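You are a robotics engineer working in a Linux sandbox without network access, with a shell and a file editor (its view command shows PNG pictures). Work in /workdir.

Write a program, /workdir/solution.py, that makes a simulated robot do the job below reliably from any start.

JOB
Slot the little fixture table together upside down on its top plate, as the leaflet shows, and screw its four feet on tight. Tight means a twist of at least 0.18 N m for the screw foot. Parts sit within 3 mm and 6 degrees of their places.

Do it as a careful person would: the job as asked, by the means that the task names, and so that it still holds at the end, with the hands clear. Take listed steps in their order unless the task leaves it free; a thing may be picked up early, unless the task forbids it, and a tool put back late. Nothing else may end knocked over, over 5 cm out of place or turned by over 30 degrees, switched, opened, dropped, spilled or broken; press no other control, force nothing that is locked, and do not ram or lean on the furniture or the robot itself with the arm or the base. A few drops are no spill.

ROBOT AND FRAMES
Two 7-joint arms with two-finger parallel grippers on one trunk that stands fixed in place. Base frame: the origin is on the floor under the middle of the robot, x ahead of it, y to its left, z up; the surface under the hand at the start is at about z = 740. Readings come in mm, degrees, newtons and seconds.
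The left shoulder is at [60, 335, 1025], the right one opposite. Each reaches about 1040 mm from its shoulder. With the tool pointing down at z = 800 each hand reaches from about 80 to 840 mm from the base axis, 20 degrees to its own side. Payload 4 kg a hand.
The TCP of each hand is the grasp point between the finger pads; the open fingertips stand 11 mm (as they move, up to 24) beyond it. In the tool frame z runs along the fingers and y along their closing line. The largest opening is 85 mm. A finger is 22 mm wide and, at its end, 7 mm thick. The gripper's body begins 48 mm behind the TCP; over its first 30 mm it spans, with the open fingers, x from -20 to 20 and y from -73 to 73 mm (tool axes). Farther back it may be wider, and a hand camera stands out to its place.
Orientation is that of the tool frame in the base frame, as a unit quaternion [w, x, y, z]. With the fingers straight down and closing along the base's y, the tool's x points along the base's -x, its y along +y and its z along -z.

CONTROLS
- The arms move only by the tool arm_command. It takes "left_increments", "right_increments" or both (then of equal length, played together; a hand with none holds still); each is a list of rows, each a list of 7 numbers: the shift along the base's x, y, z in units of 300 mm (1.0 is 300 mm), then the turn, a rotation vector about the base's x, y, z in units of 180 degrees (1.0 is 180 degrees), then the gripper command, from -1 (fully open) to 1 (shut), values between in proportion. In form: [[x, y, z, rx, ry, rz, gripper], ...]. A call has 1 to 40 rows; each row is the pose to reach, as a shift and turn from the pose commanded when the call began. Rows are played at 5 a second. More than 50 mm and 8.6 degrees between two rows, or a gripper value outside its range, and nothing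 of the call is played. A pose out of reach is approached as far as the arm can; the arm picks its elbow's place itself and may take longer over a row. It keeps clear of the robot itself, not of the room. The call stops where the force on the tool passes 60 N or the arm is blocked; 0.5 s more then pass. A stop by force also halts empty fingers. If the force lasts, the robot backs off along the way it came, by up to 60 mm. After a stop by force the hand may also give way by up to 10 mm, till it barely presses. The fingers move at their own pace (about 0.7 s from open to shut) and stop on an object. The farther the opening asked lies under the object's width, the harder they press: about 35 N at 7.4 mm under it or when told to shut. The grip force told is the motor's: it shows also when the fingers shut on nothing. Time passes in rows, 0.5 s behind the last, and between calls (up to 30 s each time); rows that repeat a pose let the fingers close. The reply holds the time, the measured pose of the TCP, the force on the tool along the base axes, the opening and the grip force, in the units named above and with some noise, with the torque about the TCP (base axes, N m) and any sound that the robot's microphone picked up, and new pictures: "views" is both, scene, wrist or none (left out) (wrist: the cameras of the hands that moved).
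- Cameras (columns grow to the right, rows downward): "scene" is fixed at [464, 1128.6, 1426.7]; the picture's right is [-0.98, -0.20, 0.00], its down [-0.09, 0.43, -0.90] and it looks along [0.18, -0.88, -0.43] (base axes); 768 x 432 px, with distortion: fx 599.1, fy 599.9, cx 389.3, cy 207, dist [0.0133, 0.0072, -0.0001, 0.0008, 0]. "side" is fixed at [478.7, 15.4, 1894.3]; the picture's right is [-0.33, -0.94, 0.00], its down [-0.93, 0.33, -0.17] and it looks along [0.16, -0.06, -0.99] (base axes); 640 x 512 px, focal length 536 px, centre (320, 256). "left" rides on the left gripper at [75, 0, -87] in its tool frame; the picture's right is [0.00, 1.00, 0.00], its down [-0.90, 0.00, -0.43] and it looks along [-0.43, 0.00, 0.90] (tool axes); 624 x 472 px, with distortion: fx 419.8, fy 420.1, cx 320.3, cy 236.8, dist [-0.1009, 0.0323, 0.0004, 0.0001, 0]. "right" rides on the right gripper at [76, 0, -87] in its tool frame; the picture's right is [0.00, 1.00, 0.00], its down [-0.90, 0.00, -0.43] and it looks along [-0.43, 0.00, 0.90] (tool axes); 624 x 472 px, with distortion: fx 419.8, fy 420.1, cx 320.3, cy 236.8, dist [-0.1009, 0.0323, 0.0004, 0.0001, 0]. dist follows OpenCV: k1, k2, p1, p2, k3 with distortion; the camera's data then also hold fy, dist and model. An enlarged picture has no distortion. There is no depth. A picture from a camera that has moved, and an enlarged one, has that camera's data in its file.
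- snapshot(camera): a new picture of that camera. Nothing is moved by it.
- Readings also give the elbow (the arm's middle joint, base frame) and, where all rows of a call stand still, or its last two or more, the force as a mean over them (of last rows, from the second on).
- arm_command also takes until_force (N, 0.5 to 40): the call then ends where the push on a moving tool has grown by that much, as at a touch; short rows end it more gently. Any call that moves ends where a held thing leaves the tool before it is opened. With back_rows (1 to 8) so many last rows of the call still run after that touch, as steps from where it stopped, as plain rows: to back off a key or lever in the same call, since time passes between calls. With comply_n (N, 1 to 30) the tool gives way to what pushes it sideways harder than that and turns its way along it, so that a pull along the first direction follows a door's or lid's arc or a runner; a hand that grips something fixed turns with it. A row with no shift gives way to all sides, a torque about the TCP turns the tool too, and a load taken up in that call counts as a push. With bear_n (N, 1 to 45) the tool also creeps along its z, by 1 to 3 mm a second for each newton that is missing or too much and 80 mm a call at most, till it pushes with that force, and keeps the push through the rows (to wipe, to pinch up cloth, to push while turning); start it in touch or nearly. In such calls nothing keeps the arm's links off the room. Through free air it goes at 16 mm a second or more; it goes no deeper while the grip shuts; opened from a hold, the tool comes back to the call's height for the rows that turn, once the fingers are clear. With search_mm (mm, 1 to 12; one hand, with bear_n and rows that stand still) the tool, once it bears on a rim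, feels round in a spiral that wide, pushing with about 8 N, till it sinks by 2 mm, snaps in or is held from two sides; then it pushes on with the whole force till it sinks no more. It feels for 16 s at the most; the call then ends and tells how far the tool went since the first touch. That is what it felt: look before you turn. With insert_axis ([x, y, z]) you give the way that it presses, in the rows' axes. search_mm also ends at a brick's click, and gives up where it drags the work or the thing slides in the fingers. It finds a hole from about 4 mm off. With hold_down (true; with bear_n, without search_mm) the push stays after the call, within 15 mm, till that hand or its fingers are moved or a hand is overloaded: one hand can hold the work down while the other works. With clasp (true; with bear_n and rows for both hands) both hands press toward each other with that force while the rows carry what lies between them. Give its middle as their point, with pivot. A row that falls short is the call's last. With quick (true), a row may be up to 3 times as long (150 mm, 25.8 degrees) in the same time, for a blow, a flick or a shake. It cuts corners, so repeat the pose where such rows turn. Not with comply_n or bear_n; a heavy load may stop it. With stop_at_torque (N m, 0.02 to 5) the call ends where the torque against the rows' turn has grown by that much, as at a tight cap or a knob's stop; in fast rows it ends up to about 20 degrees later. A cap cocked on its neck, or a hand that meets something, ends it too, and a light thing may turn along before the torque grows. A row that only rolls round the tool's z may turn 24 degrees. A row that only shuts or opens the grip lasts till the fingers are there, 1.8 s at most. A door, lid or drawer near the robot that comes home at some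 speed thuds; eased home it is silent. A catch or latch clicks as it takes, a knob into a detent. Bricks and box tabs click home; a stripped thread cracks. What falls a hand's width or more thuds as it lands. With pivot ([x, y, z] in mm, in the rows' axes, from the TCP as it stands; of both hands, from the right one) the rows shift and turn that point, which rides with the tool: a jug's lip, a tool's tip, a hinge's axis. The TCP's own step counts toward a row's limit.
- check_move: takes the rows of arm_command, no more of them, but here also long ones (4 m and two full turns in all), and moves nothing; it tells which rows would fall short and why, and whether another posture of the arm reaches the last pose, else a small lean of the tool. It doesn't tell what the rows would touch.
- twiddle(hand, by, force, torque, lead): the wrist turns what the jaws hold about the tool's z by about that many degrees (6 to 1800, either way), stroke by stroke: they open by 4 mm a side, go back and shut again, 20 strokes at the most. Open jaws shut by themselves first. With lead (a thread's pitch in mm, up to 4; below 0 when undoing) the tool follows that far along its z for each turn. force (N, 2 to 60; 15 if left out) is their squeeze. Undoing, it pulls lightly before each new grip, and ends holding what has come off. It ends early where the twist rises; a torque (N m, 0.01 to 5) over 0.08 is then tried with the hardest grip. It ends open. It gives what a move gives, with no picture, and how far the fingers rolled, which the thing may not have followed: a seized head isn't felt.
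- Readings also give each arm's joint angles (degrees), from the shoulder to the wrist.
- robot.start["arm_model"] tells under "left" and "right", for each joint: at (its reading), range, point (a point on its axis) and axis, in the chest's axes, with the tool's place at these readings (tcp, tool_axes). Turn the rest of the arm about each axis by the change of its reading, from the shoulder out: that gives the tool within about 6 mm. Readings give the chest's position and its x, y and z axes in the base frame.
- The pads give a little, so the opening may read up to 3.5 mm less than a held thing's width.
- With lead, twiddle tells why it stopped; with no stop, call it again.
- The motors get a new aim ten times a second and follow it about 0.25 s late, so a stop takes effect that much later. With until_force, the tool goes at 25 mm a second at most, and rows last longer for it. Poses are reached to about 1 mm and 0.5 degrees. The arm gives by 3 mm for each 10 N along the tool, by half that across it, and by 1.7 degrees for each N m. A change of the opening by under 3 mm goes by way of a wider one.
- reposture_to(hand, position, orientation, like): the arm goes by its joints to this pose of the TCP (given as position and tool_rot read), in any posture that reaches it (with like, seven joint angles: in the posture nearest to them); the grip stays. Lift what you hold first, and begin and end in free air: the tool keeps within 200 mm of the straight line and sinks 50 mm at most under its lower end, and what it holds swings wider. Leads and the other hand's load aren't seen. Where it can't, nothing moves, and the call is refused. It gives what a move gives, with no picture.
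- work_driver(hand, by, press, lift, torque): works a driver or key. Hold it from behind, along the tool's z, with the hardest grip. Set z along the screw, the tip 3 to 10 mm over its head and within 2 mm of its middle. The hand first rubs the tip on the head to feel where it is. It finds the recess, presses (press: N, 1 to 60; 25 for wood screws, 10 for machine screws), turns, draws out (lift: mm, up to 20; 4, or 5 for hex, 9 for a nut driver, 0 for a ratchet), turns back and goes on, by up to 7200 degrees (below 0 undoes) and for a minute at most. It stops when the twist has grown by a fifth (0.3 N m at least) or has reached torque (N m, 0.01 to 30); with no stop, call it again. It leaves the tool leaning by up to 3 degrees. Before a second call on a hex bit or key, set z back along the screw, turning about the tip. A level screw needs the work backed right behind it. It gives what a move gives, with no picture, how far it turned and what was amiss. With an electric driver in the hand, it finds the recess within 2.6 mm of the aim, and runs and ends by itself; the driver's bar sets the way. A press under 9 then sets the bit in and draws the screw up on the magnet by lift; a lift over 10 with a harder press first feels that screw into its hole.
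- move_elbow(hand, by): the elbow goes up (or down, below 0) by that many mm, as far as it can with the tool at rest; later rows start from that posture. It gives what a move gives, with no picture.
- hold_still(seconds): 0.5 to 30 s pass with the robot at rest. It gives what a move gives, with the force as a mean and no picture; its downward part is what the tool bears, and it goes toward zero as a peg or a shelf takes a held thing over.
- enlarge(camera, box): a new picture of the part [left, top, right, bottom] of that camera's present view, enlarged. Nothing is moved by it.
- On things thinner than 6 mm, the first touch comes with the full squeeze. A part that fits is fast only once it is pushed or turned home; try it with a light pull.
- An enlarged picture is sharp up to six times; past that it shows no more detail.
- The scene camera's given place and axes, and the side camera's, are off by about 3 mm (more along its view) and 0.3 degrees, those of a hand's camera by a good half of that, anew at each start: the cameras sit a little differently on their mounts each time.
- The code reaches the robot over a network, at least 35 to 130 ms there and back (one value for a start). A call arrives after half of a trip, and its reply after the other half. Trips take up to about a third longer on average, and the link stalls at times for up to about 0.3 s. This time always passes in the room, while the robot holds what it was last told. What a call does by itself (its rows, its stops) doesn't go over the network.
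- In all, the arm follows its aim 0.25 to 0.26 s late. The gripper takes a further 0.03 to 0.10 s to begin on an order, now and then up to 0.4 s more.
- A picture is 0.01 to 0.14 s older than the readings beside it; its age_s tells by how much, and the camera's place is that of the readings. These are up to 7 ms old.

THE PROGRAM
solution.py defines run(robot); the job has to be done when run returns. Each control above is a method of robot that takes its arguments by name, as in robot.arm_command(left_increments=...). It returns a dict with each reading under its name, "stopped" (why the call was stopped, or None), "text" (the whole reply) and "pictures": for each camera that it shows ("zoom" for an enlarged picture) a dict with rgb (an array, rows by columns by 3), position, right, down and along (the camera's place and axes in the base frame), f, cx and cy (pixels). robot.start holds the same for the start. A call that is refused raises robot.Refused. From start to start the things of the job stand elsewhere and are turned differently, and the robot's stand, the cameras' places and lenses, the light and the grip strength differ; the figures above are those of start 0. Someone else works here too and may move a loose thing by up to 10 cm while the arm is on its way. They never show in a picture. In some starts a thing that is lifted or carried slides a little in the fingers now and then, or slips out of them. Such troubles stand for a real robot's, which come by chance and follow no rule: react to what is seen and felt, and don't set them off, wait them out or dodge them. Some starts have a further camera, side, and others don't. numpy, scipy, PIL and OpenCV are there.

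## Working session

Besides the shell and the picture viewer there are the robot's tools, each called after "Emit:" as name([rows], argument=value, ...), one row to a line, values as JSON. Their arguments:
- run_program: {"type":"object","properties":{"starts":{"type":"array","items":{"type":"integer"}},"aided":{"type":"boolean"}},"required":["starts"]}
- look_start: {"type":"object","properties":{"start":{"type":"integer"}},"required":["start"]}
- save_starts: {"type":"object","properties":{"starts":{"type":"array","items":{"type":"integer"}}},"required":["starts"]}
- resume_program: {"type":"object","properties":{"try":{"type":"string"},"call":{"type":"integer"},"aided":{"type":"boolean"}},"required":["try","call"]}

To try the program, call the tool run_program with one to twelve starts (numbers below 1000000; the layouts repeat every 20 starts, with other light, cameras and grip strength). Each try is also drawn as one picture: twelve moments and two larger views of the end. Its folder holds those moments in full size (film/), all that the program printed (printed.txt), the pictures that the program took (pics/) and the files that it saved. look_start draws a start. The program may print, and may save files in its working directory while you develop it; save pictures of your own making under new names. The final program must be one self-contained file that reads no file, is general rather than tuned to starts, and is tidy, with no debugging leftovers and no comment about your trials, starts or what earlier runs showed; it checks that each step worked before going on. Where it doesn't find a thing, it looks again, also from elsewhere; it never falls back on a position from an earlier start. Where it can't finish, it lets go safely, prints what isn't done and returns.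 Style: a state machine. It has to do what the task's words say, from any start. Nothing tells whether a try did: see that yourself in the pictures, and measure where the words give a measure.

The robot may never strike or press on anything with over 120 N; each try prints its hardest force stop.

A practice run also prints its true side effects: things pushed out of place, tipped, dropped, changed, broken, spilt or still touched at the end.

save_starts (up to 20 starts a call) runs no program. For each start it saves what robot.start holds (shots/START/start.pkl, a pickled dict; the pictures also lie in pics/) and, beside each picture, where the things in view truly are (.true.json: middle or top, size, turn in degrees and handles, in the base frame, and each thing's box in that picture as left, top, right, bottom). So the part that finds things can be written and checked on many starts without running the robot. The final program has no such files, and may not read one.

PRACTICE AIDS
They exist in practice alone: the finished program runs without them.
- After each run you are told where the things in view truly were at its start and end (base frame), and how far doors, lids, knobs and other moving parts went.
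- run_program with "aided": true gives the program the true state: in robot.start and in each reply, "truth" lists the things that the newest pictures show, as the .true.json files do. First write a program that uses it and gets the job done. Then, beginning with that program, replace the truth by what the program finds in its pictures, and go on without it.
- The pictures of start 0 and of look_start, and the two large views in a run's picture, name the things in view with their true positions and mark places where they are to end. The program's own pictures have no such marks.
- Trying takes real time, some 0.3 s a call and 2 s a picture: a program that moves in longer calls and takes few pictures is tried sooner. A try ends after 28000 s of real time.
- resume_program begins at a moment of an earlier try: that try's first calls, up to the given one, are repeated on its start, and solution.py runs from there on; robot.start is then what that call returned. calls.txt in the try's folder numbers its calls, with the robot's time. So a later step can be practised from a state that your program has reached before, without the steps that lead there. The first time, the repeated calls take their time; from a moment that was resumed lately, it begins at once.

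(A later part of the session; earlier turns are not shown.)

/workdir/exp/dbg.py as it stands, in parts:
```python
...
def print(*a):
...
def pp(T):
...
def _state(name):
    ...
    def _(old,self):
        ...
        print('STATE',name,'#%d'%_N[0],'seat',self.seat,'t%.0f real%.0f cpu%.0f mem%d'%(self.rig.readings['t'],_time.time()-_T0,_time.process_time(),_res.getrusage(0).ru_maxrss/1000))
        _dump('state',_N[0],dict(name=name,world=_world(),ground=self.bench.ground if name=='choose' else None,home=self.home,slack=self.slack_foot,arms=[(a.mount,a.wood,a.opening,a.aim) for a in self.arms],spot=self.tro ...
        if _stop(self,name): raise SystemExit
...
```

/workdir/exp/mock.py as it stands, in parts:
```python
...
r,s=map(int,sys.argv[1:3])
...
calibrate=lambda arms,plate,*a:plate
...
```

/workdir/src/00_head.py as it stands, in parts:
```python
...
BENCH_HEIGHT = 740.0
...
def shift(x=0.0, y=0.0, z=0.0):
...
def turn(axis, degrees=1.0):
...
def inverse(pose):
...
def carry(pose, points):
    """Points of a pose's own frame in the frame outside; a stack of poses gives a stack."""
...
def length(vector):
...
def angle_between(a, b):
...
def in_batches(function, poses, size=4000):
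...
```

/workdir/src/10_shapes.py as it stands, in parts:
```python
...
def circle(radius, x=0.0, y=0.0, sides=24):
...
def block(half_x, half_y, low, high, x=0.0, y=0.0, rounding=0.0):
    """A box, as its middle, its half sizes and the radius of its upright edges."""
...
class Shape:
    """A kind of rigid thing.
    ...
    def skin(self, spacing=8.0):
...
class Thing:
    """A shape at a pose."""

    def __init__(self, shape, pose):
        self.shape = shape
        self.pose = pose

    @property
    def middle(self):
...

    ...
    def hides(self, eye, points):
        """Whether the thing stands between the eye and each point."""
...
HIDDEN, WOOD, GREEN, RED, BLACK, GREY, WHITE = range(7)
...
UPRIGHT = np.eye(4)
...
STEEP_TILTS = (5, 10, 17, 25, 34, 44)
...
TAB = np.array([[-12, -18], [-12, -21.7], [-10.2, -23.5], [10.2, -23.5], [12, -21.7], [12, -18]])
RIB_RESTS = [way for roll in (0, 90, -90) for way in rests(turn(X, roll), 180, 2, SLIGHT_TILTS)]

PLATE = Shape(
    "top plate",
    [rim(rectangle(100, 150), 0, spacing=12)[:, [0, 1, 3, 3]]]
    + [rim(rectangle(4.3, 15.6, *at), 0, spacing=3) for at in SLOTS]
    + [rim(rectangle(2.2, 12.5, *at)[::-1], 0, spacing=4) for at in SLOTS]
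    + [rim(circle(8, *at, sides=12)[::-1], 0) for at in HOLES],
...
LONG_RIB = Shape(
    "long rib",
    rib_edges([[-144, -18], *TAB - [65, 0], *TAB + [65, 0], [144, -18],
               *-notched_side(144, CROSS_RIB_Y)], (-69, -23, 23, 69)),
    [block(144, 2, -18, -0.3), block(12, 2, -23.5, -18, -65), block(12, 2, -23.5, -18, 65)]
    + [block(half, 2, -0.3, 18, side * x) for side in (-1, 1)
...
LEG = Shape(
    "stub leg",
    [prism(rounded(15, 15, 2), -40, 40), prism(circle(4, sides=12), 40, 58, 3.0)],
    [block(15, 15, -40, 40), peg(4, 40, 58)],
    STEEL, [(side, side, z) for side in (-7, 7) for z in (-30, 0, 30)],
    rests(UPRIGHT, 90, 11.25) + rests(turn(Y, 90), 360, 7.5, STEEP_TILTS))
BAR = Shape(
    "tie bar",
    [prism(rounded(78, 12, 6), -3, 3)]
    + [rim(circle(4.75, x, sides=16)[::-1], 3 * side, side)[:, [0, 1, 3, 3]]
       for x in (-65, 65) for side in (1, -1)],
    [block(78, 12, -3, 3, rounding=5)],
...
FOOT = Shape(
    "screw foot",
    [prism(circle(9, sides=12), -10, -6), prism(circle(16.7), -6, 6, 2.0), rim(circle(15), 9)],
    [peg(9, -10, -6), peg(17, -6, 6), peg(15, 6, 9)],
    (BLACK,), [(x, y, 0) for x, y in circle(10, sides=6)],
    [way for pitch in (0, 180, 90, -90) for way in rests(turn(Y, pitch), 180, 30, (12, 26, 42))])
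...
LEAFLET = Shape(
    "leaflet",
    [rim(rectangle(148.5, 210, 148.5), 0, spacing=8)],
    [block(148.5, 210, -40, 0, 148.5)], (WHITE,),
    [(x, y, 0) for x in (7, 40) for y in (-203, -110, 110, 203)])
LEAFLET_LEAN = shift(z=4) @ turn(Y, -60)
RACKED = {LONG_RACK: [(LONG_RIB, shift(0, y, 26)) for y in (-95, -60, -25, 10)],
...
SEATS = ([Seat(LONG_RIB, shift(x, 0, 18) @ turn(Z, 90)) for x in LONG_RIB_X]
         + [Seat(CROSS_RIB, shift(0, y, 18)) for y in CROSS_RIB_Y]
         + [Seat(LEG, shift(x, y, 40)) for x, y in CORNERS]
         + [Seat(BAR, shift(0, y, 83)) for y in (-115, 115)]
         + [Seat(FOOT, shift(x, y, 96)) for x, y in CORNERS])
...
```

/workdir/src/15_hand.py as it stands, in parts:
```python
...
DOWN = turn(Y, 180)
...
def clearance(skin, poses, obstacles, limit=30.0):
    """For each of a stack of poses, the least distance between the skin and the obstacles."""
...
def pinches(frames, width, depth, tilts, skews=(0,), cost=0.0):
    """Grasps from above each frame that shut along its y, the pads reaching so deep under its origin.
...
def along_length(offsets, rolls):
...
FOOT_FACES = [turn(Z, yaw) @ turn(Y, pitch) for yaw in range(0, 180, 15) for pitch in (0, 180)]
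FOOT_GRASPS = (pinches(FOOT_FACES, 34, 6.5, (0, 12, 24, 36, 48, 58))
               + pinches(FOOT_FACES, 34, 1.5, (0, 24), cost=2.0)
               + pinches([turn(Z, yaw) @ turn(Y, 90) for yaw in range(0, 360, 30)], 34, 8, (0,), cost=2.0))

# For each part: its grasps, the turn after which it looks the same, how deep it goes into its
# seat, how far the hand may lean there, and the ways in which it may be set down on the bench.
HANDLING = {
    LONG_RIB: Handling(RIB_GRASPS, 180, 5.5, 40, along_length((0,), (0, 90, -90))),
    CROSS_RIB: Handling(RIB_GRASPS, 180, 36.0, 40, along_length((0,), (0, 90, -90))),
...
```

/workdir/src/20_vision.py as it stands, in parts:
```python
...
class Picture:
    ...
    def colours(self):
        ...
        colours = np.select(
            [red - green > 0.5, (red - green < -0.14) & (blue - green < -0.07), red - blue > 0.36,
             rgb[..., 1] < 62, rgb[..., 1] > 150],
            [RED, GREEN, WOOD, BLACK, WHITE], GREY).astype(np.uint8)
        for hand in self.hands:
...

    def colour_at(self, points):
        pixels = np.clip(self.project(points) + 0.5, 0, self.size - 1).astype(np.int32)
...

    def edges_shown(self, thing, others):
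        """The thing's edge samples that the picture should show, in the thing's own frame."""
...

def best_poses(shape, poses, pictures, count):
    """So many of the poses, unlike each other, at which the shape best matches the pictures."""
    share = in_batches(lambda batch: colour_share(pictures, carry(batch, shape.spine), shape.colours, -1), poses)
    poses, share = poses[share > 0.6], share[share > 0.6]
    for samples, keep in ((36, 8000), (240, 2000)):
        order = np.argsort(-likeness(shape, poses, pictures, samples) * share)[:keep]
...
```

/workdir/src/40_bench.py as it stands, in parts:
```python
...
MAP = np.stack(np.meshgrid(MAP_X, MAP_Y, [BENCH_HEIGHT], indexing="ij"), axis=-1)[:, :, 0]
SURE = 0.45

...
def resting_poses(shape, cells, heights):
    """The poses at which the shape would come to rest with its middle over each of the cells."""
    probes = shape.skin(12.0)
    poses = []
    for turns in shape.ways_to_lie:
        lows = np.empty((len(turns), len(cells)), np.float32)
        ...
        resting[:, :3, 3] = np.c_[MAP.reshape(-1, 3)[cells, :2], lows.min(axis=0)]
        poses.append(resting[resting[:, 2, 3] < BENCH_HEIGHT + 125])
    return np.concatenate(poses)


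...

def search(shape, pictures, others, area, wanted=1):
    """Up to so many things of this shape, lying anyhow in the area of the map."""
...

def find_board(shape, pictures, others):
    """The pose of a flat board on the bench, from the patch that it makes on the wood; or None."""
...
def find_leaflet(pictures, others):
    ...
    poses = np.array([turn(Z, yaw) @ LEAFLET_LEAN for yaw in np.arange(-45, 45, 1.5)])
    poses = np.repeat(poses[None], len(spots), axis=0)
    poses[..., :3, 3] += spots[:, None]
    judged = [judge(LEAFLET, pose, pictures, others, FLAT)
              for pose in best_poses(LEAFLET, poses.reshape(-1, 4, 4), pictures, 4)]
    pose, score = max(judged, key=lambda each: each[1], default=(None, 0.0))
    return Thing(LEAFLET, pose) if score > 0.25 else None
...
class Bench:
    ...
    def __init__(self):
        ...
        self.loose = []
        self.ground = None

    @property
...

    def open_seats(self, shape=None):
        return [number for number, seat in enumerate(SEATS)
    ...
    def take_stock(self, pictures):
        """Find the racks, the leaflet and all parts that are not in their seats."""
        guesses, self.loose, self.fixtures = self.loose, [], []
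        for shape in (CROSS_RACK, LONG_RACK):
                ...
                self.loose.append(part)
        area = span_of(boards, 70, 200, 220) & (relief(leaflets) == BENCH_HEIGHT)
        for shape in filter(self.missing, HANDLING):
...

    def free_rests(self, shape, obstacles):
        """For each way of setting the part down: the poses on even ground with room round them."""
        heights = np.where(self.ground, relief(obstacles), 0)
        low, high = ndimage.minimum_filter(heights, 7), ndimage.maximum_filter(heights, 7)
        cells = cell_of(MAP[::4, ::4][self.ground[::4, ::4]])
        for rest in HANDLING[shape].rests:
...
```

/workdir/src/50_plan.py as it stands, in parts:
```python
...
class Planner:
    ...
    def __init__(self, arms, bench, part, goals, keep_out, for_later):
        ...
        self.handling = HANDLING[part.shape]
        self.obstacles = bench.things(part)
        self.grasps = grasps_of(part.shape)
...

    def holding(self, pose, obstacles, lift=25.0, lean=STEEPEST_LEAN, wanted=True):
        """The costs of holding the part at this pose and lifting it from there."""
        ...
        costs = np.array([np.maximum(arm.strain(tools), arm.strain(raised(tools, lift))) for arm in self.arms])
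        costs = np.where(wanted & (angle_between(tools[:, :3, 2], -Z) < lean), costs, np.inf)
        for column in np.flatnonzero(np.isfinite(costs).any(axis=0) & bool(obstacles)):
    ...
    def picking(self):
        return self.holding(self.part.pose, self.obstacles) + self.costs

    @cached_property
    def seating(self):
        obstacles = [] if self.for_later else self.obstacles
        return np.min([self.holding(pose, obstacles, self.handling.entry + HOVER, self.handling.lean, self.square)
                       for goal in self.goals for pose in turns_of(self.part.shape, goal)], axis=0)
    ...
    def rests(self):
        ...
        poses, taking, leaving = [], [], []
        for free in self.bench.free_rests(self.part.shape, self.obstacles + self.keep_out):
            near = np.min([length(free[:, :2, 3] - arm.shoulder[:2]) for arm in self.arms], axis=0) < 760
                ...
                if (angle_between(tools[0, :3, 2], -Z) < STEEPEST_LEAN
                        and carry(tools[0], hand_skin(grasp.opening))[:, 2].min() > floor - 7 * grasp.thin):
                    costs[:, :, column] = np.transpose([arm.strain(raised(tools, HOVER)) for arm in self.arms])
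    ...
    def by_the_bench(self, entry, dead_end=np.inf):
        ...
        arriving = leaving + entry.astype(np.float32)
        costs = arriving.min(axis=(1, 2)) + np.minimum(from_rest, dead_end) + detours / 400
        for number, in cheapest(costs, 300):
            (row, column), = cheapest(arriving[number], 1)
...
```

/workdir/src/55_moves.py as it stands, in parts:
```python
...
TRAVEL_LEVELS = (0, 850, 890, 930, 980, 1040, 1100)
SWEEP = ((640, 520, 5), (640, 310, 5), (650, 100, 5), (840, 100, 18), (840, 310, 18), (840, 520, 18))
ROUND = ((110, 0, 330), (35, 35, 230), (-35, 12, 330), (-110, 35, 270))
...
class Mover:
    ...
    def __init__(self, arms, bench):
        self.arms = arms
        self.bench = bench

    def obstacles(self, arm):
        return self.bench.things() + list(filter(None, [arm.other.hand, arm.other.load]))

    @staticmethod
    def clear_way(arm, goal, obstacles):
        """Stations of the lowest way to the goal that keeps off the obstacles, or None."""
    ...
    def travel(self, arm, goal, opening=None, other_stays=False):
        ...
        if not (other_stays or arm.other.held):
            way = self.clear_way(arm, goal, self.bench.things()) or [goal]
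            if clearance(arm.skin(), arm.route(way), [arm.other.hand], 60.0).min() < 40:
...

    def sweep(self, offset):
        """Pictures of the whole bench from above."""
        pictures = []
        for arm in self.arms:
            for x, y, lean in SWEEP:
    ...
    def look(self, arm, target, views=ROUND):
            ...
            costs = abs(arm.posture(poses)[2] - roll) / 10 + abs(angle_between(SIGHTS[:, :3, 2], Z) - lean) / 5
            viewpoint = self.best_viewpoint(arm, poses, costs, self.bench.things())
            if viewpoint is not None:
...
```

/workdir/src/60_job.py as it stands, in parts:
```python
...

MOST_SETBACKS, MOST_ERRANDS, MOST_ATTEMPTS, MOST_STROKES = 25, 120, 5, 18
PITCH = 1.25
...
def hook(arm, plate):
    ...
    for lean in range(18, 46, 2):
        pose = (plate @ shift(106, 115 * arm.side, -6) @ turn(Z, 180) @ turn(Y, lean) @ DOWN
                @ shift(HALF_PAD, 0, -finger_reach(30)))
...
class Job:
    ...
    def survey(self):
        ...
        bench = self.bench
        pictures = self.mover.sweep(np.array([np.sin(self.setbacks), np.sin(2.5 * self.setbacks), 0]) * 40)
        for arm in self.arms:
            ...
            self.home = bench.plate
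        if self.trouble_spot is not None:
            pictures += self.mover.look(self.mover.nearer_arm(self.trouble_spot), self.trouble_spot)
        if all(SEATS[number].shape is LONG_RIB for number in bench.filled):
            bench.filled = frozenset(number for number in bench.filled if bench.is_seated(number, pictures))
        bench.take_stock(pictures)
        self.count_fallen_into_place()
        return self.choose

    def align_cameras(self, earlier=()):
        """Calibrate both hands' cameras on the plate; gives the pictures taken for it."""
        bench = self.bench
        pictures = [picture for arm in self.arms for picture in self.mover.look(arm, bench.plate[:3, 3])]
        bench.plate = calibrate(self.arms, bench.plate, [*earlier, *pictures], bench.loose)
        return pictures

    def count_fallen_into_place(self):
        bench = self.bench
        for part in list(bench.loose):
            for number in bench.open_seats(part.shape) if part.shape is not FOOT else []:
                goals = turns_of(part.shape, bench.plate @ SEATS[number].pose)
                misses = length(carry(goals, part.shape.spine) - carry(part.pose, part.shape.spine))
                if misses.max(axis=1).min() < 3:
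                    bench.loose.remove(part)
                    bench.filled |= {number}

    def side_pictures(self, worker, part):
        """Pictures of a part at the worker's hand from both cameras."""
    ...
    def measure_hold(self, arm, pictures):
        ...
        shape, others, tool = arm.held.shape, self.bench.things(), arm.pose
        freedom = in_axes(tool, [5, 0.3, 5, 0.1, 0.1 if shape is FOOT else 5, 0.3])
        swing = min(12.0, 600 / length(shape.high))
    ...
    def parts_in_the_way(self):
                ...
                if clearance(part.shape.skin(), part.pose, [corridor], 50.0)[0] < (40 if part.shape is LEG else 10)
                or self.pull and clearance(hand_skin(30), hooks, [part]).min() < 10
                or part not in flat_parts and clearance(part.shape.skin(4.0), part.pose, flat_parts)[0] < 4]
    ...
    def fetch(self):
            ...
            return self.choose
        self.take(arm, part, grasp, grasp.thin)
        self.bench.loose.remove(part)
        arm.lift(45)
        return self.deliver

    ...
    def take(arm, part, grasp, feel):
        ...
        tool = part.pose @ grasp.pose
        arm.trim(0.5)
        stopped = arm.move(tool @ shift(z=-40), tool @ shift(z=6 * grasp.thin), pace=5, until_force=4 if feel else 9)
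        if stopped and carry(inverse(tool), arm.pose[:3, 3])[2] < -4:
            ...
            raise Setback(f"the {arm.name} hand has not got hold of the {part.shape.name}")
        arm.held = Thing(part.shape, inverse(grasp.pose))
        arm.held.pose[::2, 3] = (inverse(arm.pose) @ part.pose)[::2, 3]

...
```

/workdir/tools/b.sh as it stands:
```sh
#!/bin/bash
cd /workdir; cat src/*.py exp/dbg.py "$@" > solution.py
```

View /workdir/v/a.png

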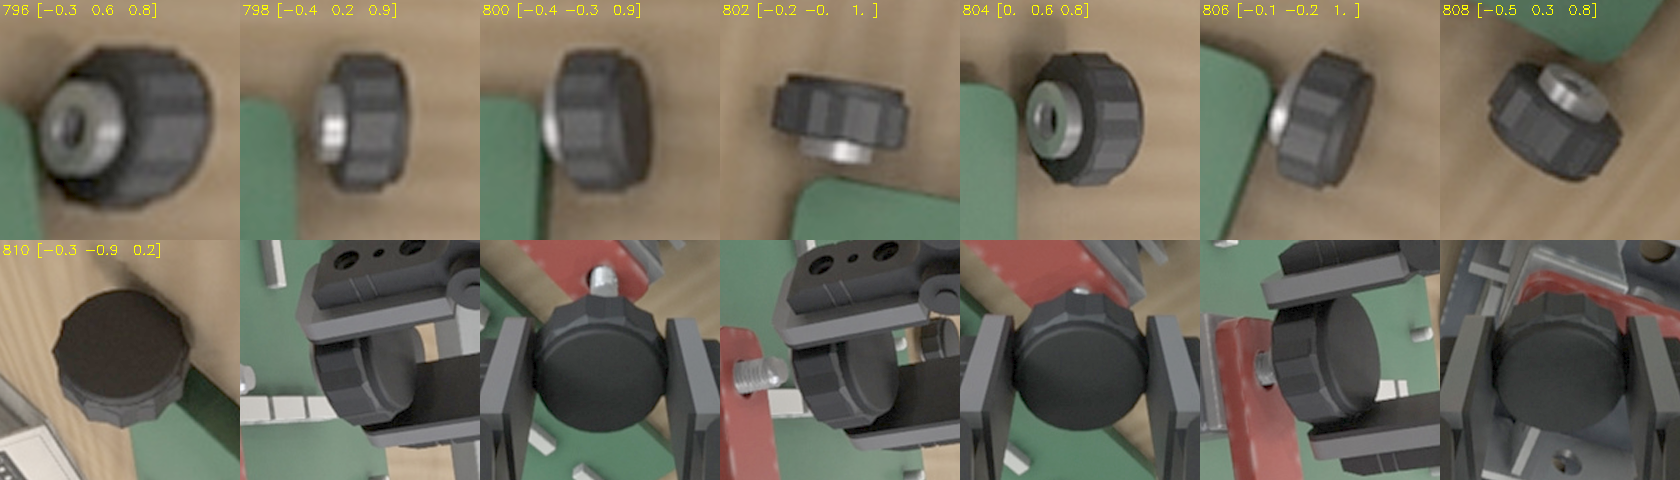

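```bash
cd /workdir; cat > /tmp/e.py <<'E'
import re,sys
def sub(f,a,b,n=1):
    p='/workdir/'+('src/'+f if '/' not in f else f); import glob; p=glob.glob(p+'*')[0]; s=open(p).read()
    assert s.count(a)>=1,(f,a)
    assert n==0 or s.count(a)==n,(f,a,s.count(a))
    open(p,'w').write(s.replace(a,b))
def between(f,a,z,b):
    "replace from a up to (not including) z"
    import glob; p=glob.glob('/workdir/src/'+f+'*')[0]; s=open(p).read()
    assert s.count(a)==1,(f,a,s.count(a)); i=s.index(a); j=s.index(z,i+1) if z else len(s)
    open(p,'w').write(s[:i]+b+s[j:])
E
cp /tmp/e.py tools/e.py
cat > /tmp/a.py <<'E'
exec(open('/workdir/tools/e.py').read())
sub('10','RIB_RESTS = [way for roll in (0, 90, -90) for','RIB_RESTS = [way for roll in (0, 50, -50, 90, -90) for')
sub('10','circle(10, sides=6)]','circle(12, sides=6)]')
sub('10','LEAFLET_LEAN =','BENCH_TOP = Thing(Shape("bench", [], [block(450, 800, -60, 0, 800)]), shift(z=BENCH_HEIGHT))\nLEAFLET_LEAN =')
sub('15','''34, 8, (0,), cost=2.0))''','''34, 8, (0,), cost=2.0)
               + pinches([turn(Z, yaw) @ turn(X, 90) for yaw in range(0, 360, 15)], 19, 6, (0,), cost=3.0))''')
sub('15','along_length((0,), (0, 90, -90))','along_length((0,), (90, -90))',2)
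sub('20','''(blue - green < -0.07), red - blue > 0.36,
             rgb[..., 1] < 62, rgb[..., 1] > 150],
            [RED, GREEN, WOOD, BLACK, WHITE], GREY)''','''(blue - green < -0.07), rgb[..., 1] < 62,
             (red - blue > 0.36) & (rgb[..., 1] > 82), rgb[..., 1] > 150],
            [RED, GREEN, BLACK, WOOD, WHITE], GREY)''')
between('20','    def colour_at(','    def edges_shown','''    def pixels_at(self, points):
        pixels = np.clip(self.project(points) + 0.5, 0, self.size - 1).astype(np.int32)
        return pixels[..., 1], pixels[..., 0]

    def colour_at(self, points):
        return self.colours[self.pixels_at(points)]

    def brightness_at(self, points):
        return np.median(self.tones[self.pixels_at(points)]) * TONE_UNIT

''')
sub('20','''    share = in_batches(lambda batch: colour_share(pictures, carry(batch, shape.spine), shape.colours, -1), poses)
    poses, share = poses[share > 0.6], share[share > 0.6]
''','''    shares = ((poses, colour_share(pictures, carry(poses, shape.spine), shape.colours, -1)) for poses in batches)
    poses, share = map(np.concatenate, zip(*((poses[share > 0.6], share[share > 0.6]) for poses, share in shares)))
''')
sub('20','def best_poses(shape, poses, pictures, count):\n    """So many of the poses,','def best_poses(shape, batches, pictures, count):\n    """So many poses out of the batches,')
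sub('40','''    poses = np.repeat(poses[None], len(spots), axis=0)
    poses[..., :3, 3] += spots[:, None]
    judged = [judge(LEAFLET, pose, pictures, others, FLAT)
              for pose in best_poses(LEAFLET, poses.reshape(-1, 4, 4), pictures, 4)]
''','''    poses = np.repeat(poses[:, None], len(spots), axis=1)
    poses[..., :3, 3] += spots
    judged = [judge(LEAFLET, pose, pictures, others, FLAT) for pose in best_poses(LEAFLET, poses, pictures, 4)]
''')
sub('40','''    """The poses at which the shape would come to rest with its middle over each of the cells."""
    probes = shape.skin(12.0)
    poses = []
''','''    """For each way of lying: the poses at which the shape comes to rest with its middle over the cells."""
    probes = shape.skin(12.0)
''')
sub('40','''        poses.append(resting[resting[:, 2, 3] < BENCH_HEIGHT + 125])
    return np.concatenate(poses)
''','''        yield resting[resting[:, 2, 3] < BENCH_HEIGHT + 125]
''')
between('40','def search(','def find_board','''def hub_evidence(pose, pictures):
    """How much the pictures speak for a foot's bright hub on the side where this pose has it."""
    hub, knurl = carry(pose, FOOT.spine * 0.53 - 9 * Z), carry(pose, FOOT.spine)
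    return sum(picture.brightness_at(hub) - picture.brightness_at(knurl) - 0.3 for picture in pictures
               if angle_between(picture.eye - pose[:3, 3], pose[:3, 2]) > 82 and picture.shows(hub).all())


def seen_edges(picture, things):
    """The points of the things' edges that the picture should show, and how well it shows each."""
    points, support = [np.zeros((0, 3))], [[]]
    for thing in things:
        others = [other for other in things if other is not thing]
        _, offsets, strengths = picture.nearest_edges(thing, others, 1.0)
        points.append(carry(thing.pose, picture.edges_shown(thing, others)[:, 0]))
        support.append(strengths * (abs(offsets) < 1.2))
    return np.concatenate(points), np.concatenate(support)


def opacity(thing, pictures, backdrops):
    """1 where the edges behind the thing are hidden as they should be, less where they show through."""
    through = np.concatenate([support[thing.hides(picture.eye, points)]
                              for picture, (points, support) in zip(pictures, backdrops)])
    return min(1.0, 1 - 1.5 * np.sum(through - 0.35) / (len(through) + 40))


def search(shape, pictures, others, area, wanted=1):
    """Up to so many things of this shape, lying anyhow in the area of the map."""
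    heights = relief(others)
    ground = np.dstack([MAP[..., :2], heights])
    coloured = np.any([colour_share(pictures, ground + lift * Z, shape.colours) > 0.7 for lift in range(3, 60, 7)], 0)
    cells = np.flatnonzero(area & ndimage.binary_dilation(coloured, iterations=3 if shape is FOOT else 1))
    poses = best_poses(shape, resting_poses(shape, cells, heights), pictures, 14 + 8 * wanted)
    backdrops = [seen_edges(picture, others) for picture in pictures]
    judged = [(pose, score, score * opacity(Thing(shape, pose), pictures, backdrops))
              for pose, score in (judge(shape, pose, pictures, others) for pose in poses)]
    found = []
    for pose, score, merit in sorted(judged, key=lambda each: -each[2]):
        if len(found) < wanted and merit > SURE and clearance(shape.spine, pose, others + found)[0] > -1:
            if shape is FOOT and hub_evidence(pose @ DOWN, pictures) > hub_evidence(pose, pictures):
                pose, score = judge(shape, pose @ DOWN, pictures, others)
            found.append(Thing(shape, levelled(shape, pose, score, pictures, others)))
    return found


''')
sub('40','''        self.ground = None
''','''        self.mishaps = []
        self.inland = None
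''')
sub('40','''    def open_seats(''','''    def obstacles(self, without=None):
        return [BENCH_TOP, *self.things(without)]

    def open_seats(''')
between('40','        area = span_of(boards, 70','    def free_rests','''        covered = (colour_share(pictures, MAP, [WOOD]) > 0.4) | (relief(self.things()) > BENCH_HEIGHT)
        covered = ndimage.binary_fill_holes(ndimage.binary_closing(covered, iterations=8))
        self.inland = CELL * ndimage.distance_transform_edt(covered & span_of(boards, 125, 260, 220))
        area = ndimage.binary_dilation(self.inland, iterations=5) & (relief(leaflets) == BENCH_HEIGHT)
        for shape in filter(self.missing, HANDLING):
            self.loose += search(shape, pictures, self.things(), area, self.missing(shape))

''')
sub('40','''        heights = np.where(self.ground, relief(obstacles), 0)
''','''        ground = self.inland > 25
        heights = np.where(ground, relief(obstacles), 0)
''')
sub('40','MAP[::4, ::4][self.ground[::4, ::4]]','MAP[::4, ::4][ground[::4, ::4]]')
sub('50','self.obstacles = bench.things(part)','self.obstacles = bench.obstacles(part)')
sub('50','''        return self.holding(self.part.pose, self.obstacles) + self.costs
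''','''        """The costs of picking the part up; a grasp like one that has failed costs more."""
        tools = self.part.pose @ self.poses
        failures = sum((length(tools[:, :3, 3] - failed[:3, 3]) < 20) * (angle_between(tools[:, :3, 2], failed[:3, 2]) < 15)
                       * (abs(tools[:, :3, 1] @ failed[:3, 1]) > 0.9) for failed in self.bench.mishaps)
        return self.holding(self.part.pose, self.obstacles) + self.costs + 2.0 * failures
''')
sub('50',''', lean=STEEPEST_LEAN, wanted=True):''',''', lean=STEEPEST_LEAN):''')
sub('50','np.where(wanted & (angle_between(tools[:, :3, 2], -Z) < lean), costs','np.where(angle_between(tools[:, :3, 2], -Z) < lean, costs')
sub('50',', self.handling.lean, self.square)',', self.handling.lean)')
sub('50','self.obstacles + self.keep_out)','self.bench.things(self.part) + self.keep_out)')
sub('50','.min() > floor - 7 * grasp.thin)','.min() > floor)')
sub('50','''        costs = arriving.min(axis=(1, 2)) + np.minimum(from_rest, dead_end) + detours / 400
''','''        brinks = np.maximum(130 - self.bench.inland.ravel()[cell_of(poses[:, :3, 3])], 0)
        costs = arriving.min(axis=(1, 2)) + np.minimum(from_rest, dead_end) + detours / 400 + brinks / 30
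''')
sub('55','self.bench.things() + list(','self.bench.obstacles() + list(')
sub('55','goal, self.bench.things())','goal, self.bench.obstacles())')
sub('55','costs, self.bench.things())','costs, self.bench.obstacles())')
sub('55','((640, 520, 5), (640, 310, 5), (650, 100, 5), (840, 100, 18), (840, 310, 18), (840, 520, 18))','((600, 520, 3), (590, 310, 3), (620, 100, 3), (820, 100, 18), (820, 310, 18), (820, 520, 18))')
sub('60','115 * arm.side','100 * arm.side')
sub('60','hooks, [part]).min() < 10','hooks, [part]).min() < 5')
sub('60','''    @staticmethod
    def take(arm, part, grasp, feel):''','''    def take(self, arm, part, grasp, feel):''')
sub('60','''        arm.trim(0.5)
        stopped = arm.move(tool @ shift(z=-40)''','''        self.bench.mishaps.append(tool)
        arm.trim(0.5)
        stopped = arm.move(tool @ shift(z=-40)''')
sub('60','''        arm.held = Thing(part.shape, inverse(grasp.pose))
''','''        self.bench.mishaps.pop()
        arm.held = Thing(part.shape, inverse(grasp.pose))
''')
sub('60','''        self.take(arm, part, grasp, grasp.thin)
        self.bench.loose.remove(part)
''','''        self.bench.loose.remove(part)
        self.take(arm, part, grasp, grasp.thin)
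''')
sub('60','[5, 0.3, 5, 0.1, 0.1 if shape is FOOT else 5, 0.3]','[5, 0.3, 5, 0.1 if arm.grasp.square else 8, 0.1 if shape is FOOT else 5, 0.3]')
sub('exp/dbg.py',"ground=self.bench.ground if name=='choose'","ground=self.bench.inland.astype(np.float16) if name=='choose'")
E
python3 /tmp/a.py; grep -n "ground\|inland" exp/mock.py; cat tools/b.sh; cat exp/mock.py | head -60; ls runs/019_start20 | head -5; ls -d runs/01[89]*
```

```text
9:    d=pickle.load(open(W+'worlds/%d.pkl'%s,'rb')); B=bench_of(d); B.ground=d['ground']
11:    d=[m[2] for m in meta((r,s)) if m[0]=='state' and m[2]['name']=='choose' and m[1]>=int((sys.argv+[0])[3])][0]; B=bench_of(d['world']); B.ground=d['ground']
#!/bin/bash
cd /workdir; cat src/*.py exp/dbg.py "$@" > solution.py
"logic test: mock.py RUN START (world from that run's first choose)"
exec(open('/workdir/tools/lib.py').read())
r,s=map(int,sys.argv[1:3])
if r==19:
    P=list(pics((19,s)).values()); arms=[P[0].arm,P[-1].arm]
    for a in arms: a.wood=wood_colour([p for p in P if p.arm is a])
    B=Bench(); B.plate=calibrate(arms,find_board(PLATE,P,[]),P,[]); B.take_stock(P)
elif r==0:
    d=pickle.load(open(W+'worlds/%d.pkl'%s,'rb')); B=bench_of(d); B.ground=d['ground']
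else:
    d=[m[2] for m in meta((r,s)) if m[0]=='state' and m[2]['name']=='choose' and m[1]>=int((sys.argv+[0])[3])][0]; B=bench_of(d['world']); B.ground=d['ground']
os.makedirs('/tmp/mock%d'%s,exist_ok=True); os.chdir('/tmp/mock%d'%s)
class Robot:
    class Refused(Exception): pass
    def __init__(self):
        self.start=pickle.load(open(W+'shots/%d/start.pkl'%(s%20),'rb')); self.r=dict(self.start); self.strokes=0
    def snapshot(self,camera): return self.start
    def put(self,n,T):
        A=_J[0].arms[n=='right']; self.r[n+'_position']=T[:3,3].tolist(); self.r[n+'_tool_rot']=np.roll(Rotation.from_matrix(T[:3,:3]).as_quat(),1).tolist()
        st,b,ro=A.posture(T); self.r[n+'_joint angles']=[0,0,0,st,0,b,ro*A.side]
    def arm_command(self,until_force=None,stop_at_torque=None,**k):
        self.r=dict(self.r,stopped=None,text='')
        for n in ('left','right'):
            rows=k.get(n+'_increments')
            if not rows: continue
            A=_J[0].arms[n=='right']; T0=T=A.pose
            for row in rows:
                N=nudged(T0,np.array(row[:6])*ROW_UNITS); d=step_between(T,N); T=N
                if length(d[:3])>50 or length(d[3:])>(24 if length(np.cross(unit(d[3:]),T[:3,2]))<.02 else 8.6): raise self.Refused('row too long %s'%d)
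                st,b,ro=A.posture(T)
                if st>735 or b<15 or abs(ro)>160: self.r['text']='WARN posture %d %d %d'%(st,b,ro)
            if until_force in (3,4,5,8) and not (until_force==8 and not A.held): T=raised(T,{3:8,4:3,5:8,8:6}[until_force]); self.r['stopped']='touch'
            if stop_at_torque==.12:
                self.strokes+=1
                if self.strokes%2==0: self.r['stopped']='torque'; self.r[n+'_torque']=[0,0,.3]
            self.put(n,T); w=(1-rows[-1][6])/2*85; j=_J[0]
            self.r[n+'_grip_width']=round(w,1) if w>0 else A.grasp.width if A.held else 34 if j.slack_foot is not None else (j.transfer.second if A.other.held else j.transfer.grasp).width
        self.r['t']+=.2*len(k.get('left_increments') or k.get('right_increments'))+.6
        return self.r
def survey(self):
    if self.home is None:
        self.mover.sweep(np.zeros(3)); self.bench.__dict__.update(B.__dict__); self.home=B.plate; self.align_cameras()
    return self.choose
Job.survey=survey
Arm.picture=lambda *a:None
calibrate=lambda arms,plate,*a:plate
def ft(self,p,o=(),g=()):
    if len(g): self.plate=g[0]@shift(6)
    return True
Bench.follow_table=ft; Bench.follow_part=Bench.is_seated=lambda *a:True; Job.measure_hold=lambda *a:None
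exec(open(W+'exp/dbg.py').read())
MOST_SETBACKS=1
run(Robot())
calls.txt
film
film.png
log.txt
meta.pkl
runs/018_start5
runs/019_start20
runs/019_start21
runs/019_start26
runs/019_start31
```

```bash
cd /workdir; sed -i "s/B.ground=d\['ground'\]/B.inland=d['ground']*(100. if d['ground'].dtype==bool else 1.)/" exp/mock.py
cat > tools/stock <<'E'
#!/usr/bin/env python3
"stock RUN:START ... : redo the first survey offline"
exec(open('/workdir/tools/lib.py').read())
_o=opacity; _j=judge; LOG=[]
def judge(*a,**k):
    r=_j(*a,**k); LOG.append([a[0],*r,1]); return r
def opacity(t,*a):
    r=_o(t,*a); LOG[-1][3]=r; LOG[-1].append('c'); return r
for a in sys.argv[1:]:
    r,s=map(int,a.split(':')); M=meta((r,s)); end=min([n for k,n,d in M if k=='state' and d['name']=='choose']+[999])
    P=list(pics((r,s),range(end+1)).values()); arms=[P[0].arm,P[0].arm.other]; t=time.time(); LOG.clear()
    for a in arms: a.wood=wood_colour([p for p in P if p.arm is a])
    B=Bench(); B.plate=calibrate(arms,find_board(PLATE,P,[]),P,[]); B.take_stock(P)
    out=[]
    for q in truth(s):
        c=[p for p in B.loose if p.shape.name==q['name']]
        d=min([length(carry(p.pose,[0,0,9*(p.shape is LEG)-2.75*(p.shape is LONG_RIB)])-q['centre']) for p in c]+[999])
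        if d>3: out.append('%s@%s off %.0f'%(q['name'],q['centre'],d))
    print(r,s,'%.0fs'%(time.time()-t),'missing',[B.missing(x) for x in HANDLING],out)
    for sh in (LEG,FOOT):
        C=[c for c in LOG if c[0] is sh and len(c)==5]; L=[p for p in B.loose if p.shape is sh]
        g=sorted([c for c in C if all(length(c[1][:3,3]-p.middle)>35 for p in L)],key=lambda c:-c[2]*c[3])[:2]
        print('    ',*['(%d %d t%d %.2f)'%(*p.middle[:2],angle_between(p.pose[:3,2],Z),max(c[2]*c[3] for c in C if length(c[1][:3,3]-p.middle)<35)) for p in L],'| next',*['(%d %d %.2f*%.2f)'%(*c[1][:2,3],c[2],c[3]) for c in g])
E
chmod +x tools/stock; export OMP_NUM_THREADS=1; (tools/stock 19:20 19:21 19:26 19:31 > /tmp/s1 2>&1 &  tools/stock 20:1 20:6 20:13 20:19 > /tmp/s2 2>&1; wait); cat /tmp/s1 /tmp/s2
```

```text
19 20 23s missing [0, 0, 0, 0, 0] ['long rib@[680.0, 200.0, 775.0] off 3', 'long rib@[680.0, 96.0, 775.0] off 3', 'stub leg@[907.0, 209.0, 789.0] off 4', 'stub leg@[793.0, 75.0, 790.0] off 20']
     (728 346 t1 0.79) (910 208 t2 0.76) (746 14 t90 0.64) (788 63 t134 0.47) | next (893 -219 0.59*0.77) (883 -283 0.51*0.84)
     (607 -592 t0 0.84) (750 -508 t0 0.84) (895 -550 t0 0.81) (498 -355 t0 0.77) | next (827 -720 0.52*1.00) (1080 -725 0.46*1.00)
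19 21 25s missing [0, 0, 0, 0, 0] ['tie bar@[773.0, -235.0, 762.0] off 3']
     (564 194 t1 0.74) (596 434 t0 0.72) (754 184 t90 0.70) (497 457 t0 0.61) | next (931 -36 0.50*0.98) (916 51 0.58*0.81)
     (503 -369 t3 0.72) (591 -34 t0 0.72) (882 -241 t0 0.70) (846 -417 t89 0.59) | next (855 -578 0.41*1.00) (856 -577 0.39*1.00)
19 26 23s missing [0, 0, 0, 0, 0] ['long rib@[741.0, 382.0, 775.0] off 3', 'long rib@[742.0, 347.0, 775.0] off 3', 'cross rib@[685.0, -115.0, 774.0] off 3', 'cross rib@[685.0, -150.0, 774.0] off 3', 'cross rib@[685.0, -185.0, 774.0] off 3', 'cross rib@[685.0, -220.0, 774.0] off 3', 'cross rib@[685.0, -255.0, 774.0] off 3', 'stub leg@[590.0, 515.0, 801.0] off 4', 'stub leg@[863.0, 568.0, 789.0] off 4', 'stub leg@[731.0, 238.0, 795.0] off 4', 'tie bar@[823.0, -185.0, 762.0] off 3', 'tie bar@[877.0, -185.0, 762.0] off 3']
     (867 567 t1 0.81) (722 514 t0 0.79) (734 235 t1 0.79) (592 513 t1 0.75) | next (935 40 0.53*0.98) (938 52 0.51*1.00)
     (773 -56 t0 0.80) (708 -389 t0 0.78) (670 -73 t0 0.78) (651 -384 t0 0.77) | next (869 685 0.42*1.00) (871 -530 0.38*1.00)
19 31 23s missing [0, 0, 0, 0, 0] []
     (717 17 t0 0.88) (631 386 t1 0.77) (857 68 t90 0.75) (858 7 t91 0.59) | next (919 -676 0.53*1.00) (1033 -677 0.49*1.00)
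     (724 -557 t0 0.78) (644 -530 t0 0.73) (603 -230 t0 0.65) (519 -467 t0 0.55) | next (859 -674 0.55*1.00) (852 -676 0.53*1.00)
20 1 39s missing [0, 0, 0, 0, 0] []
     (496 459 t1 0.75) (595 436 t0 0.72) (561 196 t0 0.70) (752 185 t90 0.69) | next (933 -52 0.47*0.88) (932 -38 0.49*0.84)
     (880 -240 t0 0.74) (589 -32 t0 0.70) (843 -415 t89 0.68) (501 -366 t0 0.63) | next (910 -575 0.46*1.00) (912 -575 0.43*1.00)
20 6 41s missing [0, 0, 0, 0, 0] []
     (719 515 t0 0.80) (864 567 t1 0.79) (731 238 t1 0.78) (588 514 t0 0.71) | next (934 48 0.42*0.89) (947 108 0.41*0.89)
     (706 -387 t0 0.82) (648 -382 t0 0.80) (667 -72 t6 0.79) (770 -55 t0 0.78) | next (925 -529 0.49*1.00) (1059 681 0.47*1.00)
20 13 46s missing [0, 0, 0, 0, 0] []
     (720 426 t0 0.86) (784 485 t0 0.79) (888 397 t0 0.73) (562 136 t90 0.64) | next (952 -574 0.45*1.00) (907 -119 0.44*0.77)
     (775 -383 t0 0.73) (606 -107 t0 0.73) (789 -64 t0 0.72) (650 -462 t0 0.72) | next (907 -579 0.42*1.00) (913 -577 0.39*1.00)
20 19 43s missing [0, 0, 0, 0, 0] []
     (828 383 t2 0.81) (560 391 t0 0.80) (672 416 t0 0.76) (559 55 t0 0.73) | next (1098 -233 0.58*1.00) (900 -127 0.45*0.78)
     (642 -226 t0 0.80) (713 -199 t0 0.76) (675 -555 t0 0.74) (518 -484 t0 0.58) | next (906 -673 0.43*1.00) (1057 -674 0.39*1.00)
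```

```bash
cd /workdir; cat > /tmp/a.py <<'E'
exec(open('/workdir/tools/e.py').read())
sub('10','''    """A shape at a pose."""

    def __init__(self, shape, pose):
        self.shape = shape
        self.pose = pose
''','''    """A shape at a pose; a doubtful one wants a closer look."""

    def __init__(self, shape, pose, doubtful=False):
        self.shape = shape
        self.pose = pose
        self.doubtful = doubtful
''')
sub('40','SURE = 0.45','SURE, PLAIN = 0.45, 0.66')
between('40','            if shape is FOOT and hub_evidence','def find_board','''            pose = levelled(shape, *right_way_round(shape, pose, score, pictures, others), pictures, others)
            found.append(Thing(shape, pose, merit < PLAIN or angle_between(pose[:3, 2], Z) > 5))
    return found


''')
sub('40','def seen_edges(','''def right_way_round(shape, pose, score, pictures, others):
    """The pose and its score, turned over where the pictures speak for that."""
    turned, turned_score = judge(shape, pose @ turn(X, 180), pictures, others)
    if shape is FOOT:
        better = hub_evidence(turned, pictures) > hub_evidence(pose, pictures)
    else:
        better = turned[2, 2] > 0 if shape is BAR else turned_score > score
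    return (turned, turned_score) if better else (pose, score)


def seen_edges(''')
sub('40','ndimage.binary_dilation(self.inland, iterations=5) &','(self.inland > 0) &')
between('60','        if self.trouble_spot is not None:','    def align_cameras','''        if all(SEATS[number].shape is LONG_RIB for number in bench.filled):
            bench.filled = frozenset(number for number in bench.filled if bench.is_seated(number, pictures))
        self.find_parts(pictures)
        self.count_fallen_into_place()
        return self.choose

    def find_parts(self, pictures):
        """Take stock, with close looks at what is doubtful and a second sweep for what is missing."""
        bench, visited = self.bench, []
        spots = [] if self.trouble_spot is None else [self.trouble_spot]
        for attempt in range(3):
            for spot in spots:
                if all(length(spot - earlier) > 70 for earlier in visited):
                    pictures += self.mover.look(self.mover.nearer_arm(spot), spot)
                    visited.append(spot)
            bench.take_stock(pictures)
            spots = [part.middle for part in bench.loose
                     if part.doubtful and all(length(part.middle - earlier) > 70 for earlier in visited)]
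            if not attempt and any(map(bench.missing, HANDLING)):
                pictures += self.mover.sweep()
            elif not spots:
                break

''')
sub('60','self.mover.sweep(np.array([np.sin(self.setbacks), np.sin(2.5 * self.setbacks), 0]) * 40)','self.mover.sweep()')
sub('55','''    def sweep(self, offset):
        """Pictures of the whole bench from above."""
        pictures = []
''','''    def sweep(self):
        """Pictures of the whole bench from above, from somewhat other places each time."""
        pictures, offset = [], [-50 * np.sin(2 * self.sweeps), 90 * np.sin(1.3 * self.sweeps), 0]
        self.sweeps += 1
''')
sub('55','''        self.bench = bench

''','''        self.bench = bench
        self.sweeps = 0

''')
sub('40','guesses, self.loose, self.fixtures = self.loose, [], []','guesses, self.loose, self.fixtures = [part for part in self.loose if not part.doubtful], [], []')
sub('exp/mock.py','sweep(np.zeros(3))','sweep()')
E
python3 /tmp/a.py; cat >> exp/dbg.py <<'E'
_search=search; _op=opacity; _ju=judge; _C=[]
def judge(*a,**k):
    r=_ju(*a,**k); _C.append([*r]); return r
def opacity(*a):
    r=_op(*a); _C[-1].append(r); return r
def search(shape,*a,**k):
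    _C.clear(); L=_search(shape,*a,**k); C=[c for c in _C if len(c)==3]
    g=sorted([c for c in C if all(length(c[0][:3,3]-p.middle)>25 for p in L)],key=lambda c:-c[1]*c[2])[:2]
    print('  SEARCH',shape.name,*['%s %.2f'%(pp(p.pose),max([0]+[c[1]*c[2] for c in C if length(c[0][:3,3]-p.middle)<25])) for p in L],'| next',*['(%d %d %.2f*%.2f)'%(*c[0][:2,3],c[1],c[2]) for c in g]); return L
E
sed -i 's/"PLAN\\|/"PLAN\\|SEARCH\\|/' tools/sum
export OMP_NUM_THREADS=1; (tools/stock 19:20 19:31 > /tmp/s1 2>&1 & (python3 exp/mock.py 20 19; python3 exp/mock.py 20 1 ) > /tmp/s2 2>&1; wait); cat /tmp/s1 /tmp/s2; tools/sum /tmp/mock19/log.txt | grep -v " seat$"; tools/sum /tmp/mock1/log.txt | grep -v " seat$"; python3 -c "
import json
print([t for t in json.load(open('/workdir/shots/0/pics/000_scene.true.json'))['things'] if 'leg' in t['name']])"
```

```text
19 20 23s missing [0, 0, 0, 0, 0] ['long rib@[680.0, 200.0, 775.0] off 3', 'long rib@[680.0, 96.0, 775.0] off 3', 'stub leg@[907.0, 209.0, 789.0] off 4', 'stub leg@[793.0, 75.0, 790.0] off 7', 'stub leg@[726.0, 348.0, 789.0] off 18']
     (728 346 t178 0.79) (910 208 t2 0.76) (746 14 t90 0.64) (788 65 t39 0.47) | next (893 -219 0.59*0.77) (883 -283 0.51*0.84)
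     (607 -592 t0 0.84) (750 -508 t0 0.84) (895 -550 t0 0.81) (498 -355 t0 0.77) | next (1043 -705 0.45*1.00) (1058 -703 0.43*1.00)
19 31 23s missing [0, 0, 0, 0, 0] ['stub leg@[631.0, 386.0, 789.0] off 19', 'stub leg@[717.0, 18.0, 795.0] off 20']
     (717 17 t179 0.88) (631 386 t178 0.77) (857 68 t90 0.75) (858 7 t91 0.59) | next (906 -61 0.47*0.93) (893 63 0.56*0.78)
     (724 -557 t0 0.78) (644 -530 t0 0.73) (603 -230 t0 0.65) (519 -467 t0 0.55) | next (1069 -656 0.45*1.00) (968 -659 0.36*1.00)
filled 19 setbacks 0 t 1003.6000000000004 real 33 cpu 34
filled 18 setbacks 2 t 921.2000000000006 real 34 cpu 34
  PLAN screw foot [713.8 -199.4 755.9 y151] right grasp [0.0 0.0 16.6 y-120 t180>60] c0.0 rest [620.0 -556.0 750.0 y120]
  PLAN stub leg [559.2 55.7 780.0 y25] right grasp [0.0 0.0 31.5 y0 t180>0] c0.0 rest [572.0 -588.0 780.0 y-15]
  PLAN screw foot [642.7 -226.5 750.0 y27] right grasp [0.0 0.0 16.6 y60 t180>60] c0.0 rest [716.0 -588.0 750.0 y-75]
STATE draw_near #73 seat 0 t135 real5 cpu6 mem170
  PLAN screw foot [620.0 -556.0 750.0 y120] right grasp [-1.5 1.5 18.4 y-45 t168>-45] c0.3 rest [636.0 164.0 762.0 y90]
  PLAN screw foot [521.8 -484.1 759.3 y-90 t172>-162] right grasp [0.0 0.0 -16.6 y-105] c0.0 MEET [600.0 -140.0 950.0 y-171 t80>78]
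STATE push_back #554 seat 18 t978 real33 cpu34 mem184
STATE finish #560 seat 18 t1000 real33 cpu34 mem184
  PLAN stub leg [562.0 196.1 780.0 y33] left grasp [0.0 0.0 31.5 y-90 t180>90] c0.0 rest [700.0 532.0 780.0 y90]
  PLAN screw foot [589.6 -32.6 750.0 y29] right grasp [1.8 -1.1 18.4 y-30 t168>150] c0.3 rest [556.0 -364.0 762.0 y0]
  PLAN stub leg [752.2 185.3 760.9 y109 t90>-96] right grasp [-11.5 0.0 22.9 y-180 t145>-0] c6.2 rest [668.0 -460.0 780.0 y-90]
STATE draw_near #74 seat 0 t139 real5 cpu5 mem182
  PLAN screw foot [501.6 -366.7 750.0 y153] left grasp [4.5 0.0 19.1 y180 t156>180] c1.2 rest [732.0 308.0 762.0 y105]
  PLAN screw foot [880.1 -240.1 750.0 y-4] right grasp [-4.3 -1.2 19.1 y15 t156>15] c1.2 rest [748.0 -236.0 762.0 y60]
Setback: no hand can take the screw foot.
STATE finish #521 seat 18 t913 real34 cpu34 mem192
Not done: 1 x screw foot not fitted.
[{'name': 'stub leg', 'centre': [907.0, 209.0, 789.0], 'size': [30.0, 30.0, 98.0], 'yaw': -133.0, 'tilt': 0, 'foot_top_z': [740.0, 838.0], 'box': [247, 259, 270, 307]}, {'name': 'stub leg', 'centre': [745.0, 6.0, 761.0], 'size': [30.0, 30.0, 98.0], 'yaw': -173.0, 'tilt': 90, 'foot_top_z': [746.0, 776.0], 'box': [354, 238, 372, 259]}, {'name': 'stub leg', 'centre': [793.0, 75.0, 790.0], 'size': [30.0, 30.0, 98.0], 'yaw': 91.0, 'tilt': 27, 'foot_top_z': [739.0, 840.0], 'box': [323, 239, 343, 263]}, {'name': 'stub leg', 'centre': [726.0, 348.0, 789.0], 'size': [30.0, 30.0, 98.0], 'yaw': 8.0, 'tilt': 0, 'foot_top_z': [740.0, 838.0], 'box': [317, 312, 338, 366]}]
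```

```bash
cd /workdir; cat > /tmp/a.py <<'E'
exec(open('/workdir/tools/e.py').read())
sub('40','''    else:
        better = turned[2, 2] > 0 if shape is BAR else turned_score > score
''','''    elif shape is BAR:
        better = turned[2, 2] > 0
    else:
        better = turned_score > score and turned[2, 2] > -0.6
''')
sub('10','rests(UPRIGHT, 90, 11.25) + rests(turn(Y, 90), 360, 7.5, STEEP_TILTS))','''rests(UPRIGHT, 90, 11.25) + rests(turn(Y, 90), 360, 7.5, STEEP_TILTS)
    + [way for lean in (15, 30, 45, 60) for way in rests(turn(Y, lean), 360, 15)])''')
between('15','FOOT_GRASPS =','\n# For each part','''FOOT_RIMS = [turn(Z, yaw) @ turn(X, 90) for yaw in range(0, 360, 15)]
FOOT_GRASPS = (pinches(FOOT_FACES, 34, 6.5, (0, 12, 24, 36, 48, 58))
               + pinches(FOOT_FACES, 34, 1.5, (0, 24), cost=2.0)
               + pinches([frame @ turn(Z, 90) for frame in FOOT_RIMS[::2]], 34, 8, (0,), cost=2.0)
               + pinches(FOOT_RIMS, 19, 6, (0,), cost=3.0) + pinches(FOOT_RIMS, 19, -2, (0,), cost=5.0))
''')
sub('60','MOST_SETBACKS, MOST_ERRANDS, MOST_ATTEMPTS, MOST_STROKES = 25,','MOST_SETBACKS, MOST_ERRANDS, MOST_ATTEMPTS, MOST_STROKES = 25,')
E
python3 /tmp/a.py; echo 'MOST_SETBACKS=7' >> exp/dbg.py
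export OMP_NUM_THREADS=1; (tools/stock 19:20 19:31 > /tmp/s1 2>&1 & (python3 exp/mock.py 20 1 ) > /tmp/s2 2>&1; wait); cat /tmp/s1 /tmp/s2; tools/sum /tmp/mock1/log.txt | grep -v " seat$" | tail -6; tools/b.sh
```

```text
19 20 30s missing [0, 0, 0, 0, 0] ['long rib@[680.0, 200.0, 775.0] off 3', 'long rib@[680.0, 96.0, 775.0] off 3', 'stub leg@[907.0, 209.0, 789.0] off 4']
     (728 346 t1 0.79) (910 208 t2 0.76) (795 70 t25 0.71) (746 14 t90 0.64) | next (887 -247 0.58*1.00) (891 -231 0.57*1.00)
     (607 -592 t0 0.84) (750 -508 t0 0.84) (895 -550 t0 0.81) (498 -355 t0 0.77) | next (1043 -705 0.45*1.00) (1058 -703 0.43*1.00)
19 31 29s missing [0, 0, 0, 0, 0] ['stub leg@[866.0, 4.0, 755.0] off 57']
     (717 17 t0 0.88) (631 386 t1 0.77) (857 68 t90 0.75) (908 -179 t45 0.61) | next (904 50 0.60*1.00) (858 7 0.68*0.87)
     (724 -557 t0 0.78) (644 -530 t0 0.73) (603 -230 t0 0.65) (519 -467 t0 0.55) | next (1069 -656 0.45*1.00) (968 -659 0.36*1.00)
filled 19 setbacks 0 t 1021.2000000000005 real 33 cpu 33
STATE draw_near #74 seat 0 t139 real4 cpu5 mem184
  PLAN screw foot [501.6 -366.7 750.0 y153] left grasp [4.5 0.0 19.1 y180 t156>180] c1.2 rest [732.0 308.0 762.0 y105]
  PLAN screw foot [880.1 -240.1 750.0 y-4] right grasp [-4.3 -1.2 19.1 y15 t156>15] c1.2 rest [748.0 -236.0 762.0 y60]
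  PLAN screw foot [843.9 -415.8 756.7 y-106 t90>86] right grasp [-25.3 6.8 0.0 y-105 t90>-15] c5.0 MEET [600.0 0.0 950.0 y130 t23>155]
STATE push_back #563 seat 18 t996 real33 cpu33 mem197
STATE finish #569 seat 18 t1017 real33 cpu33 mem197
```

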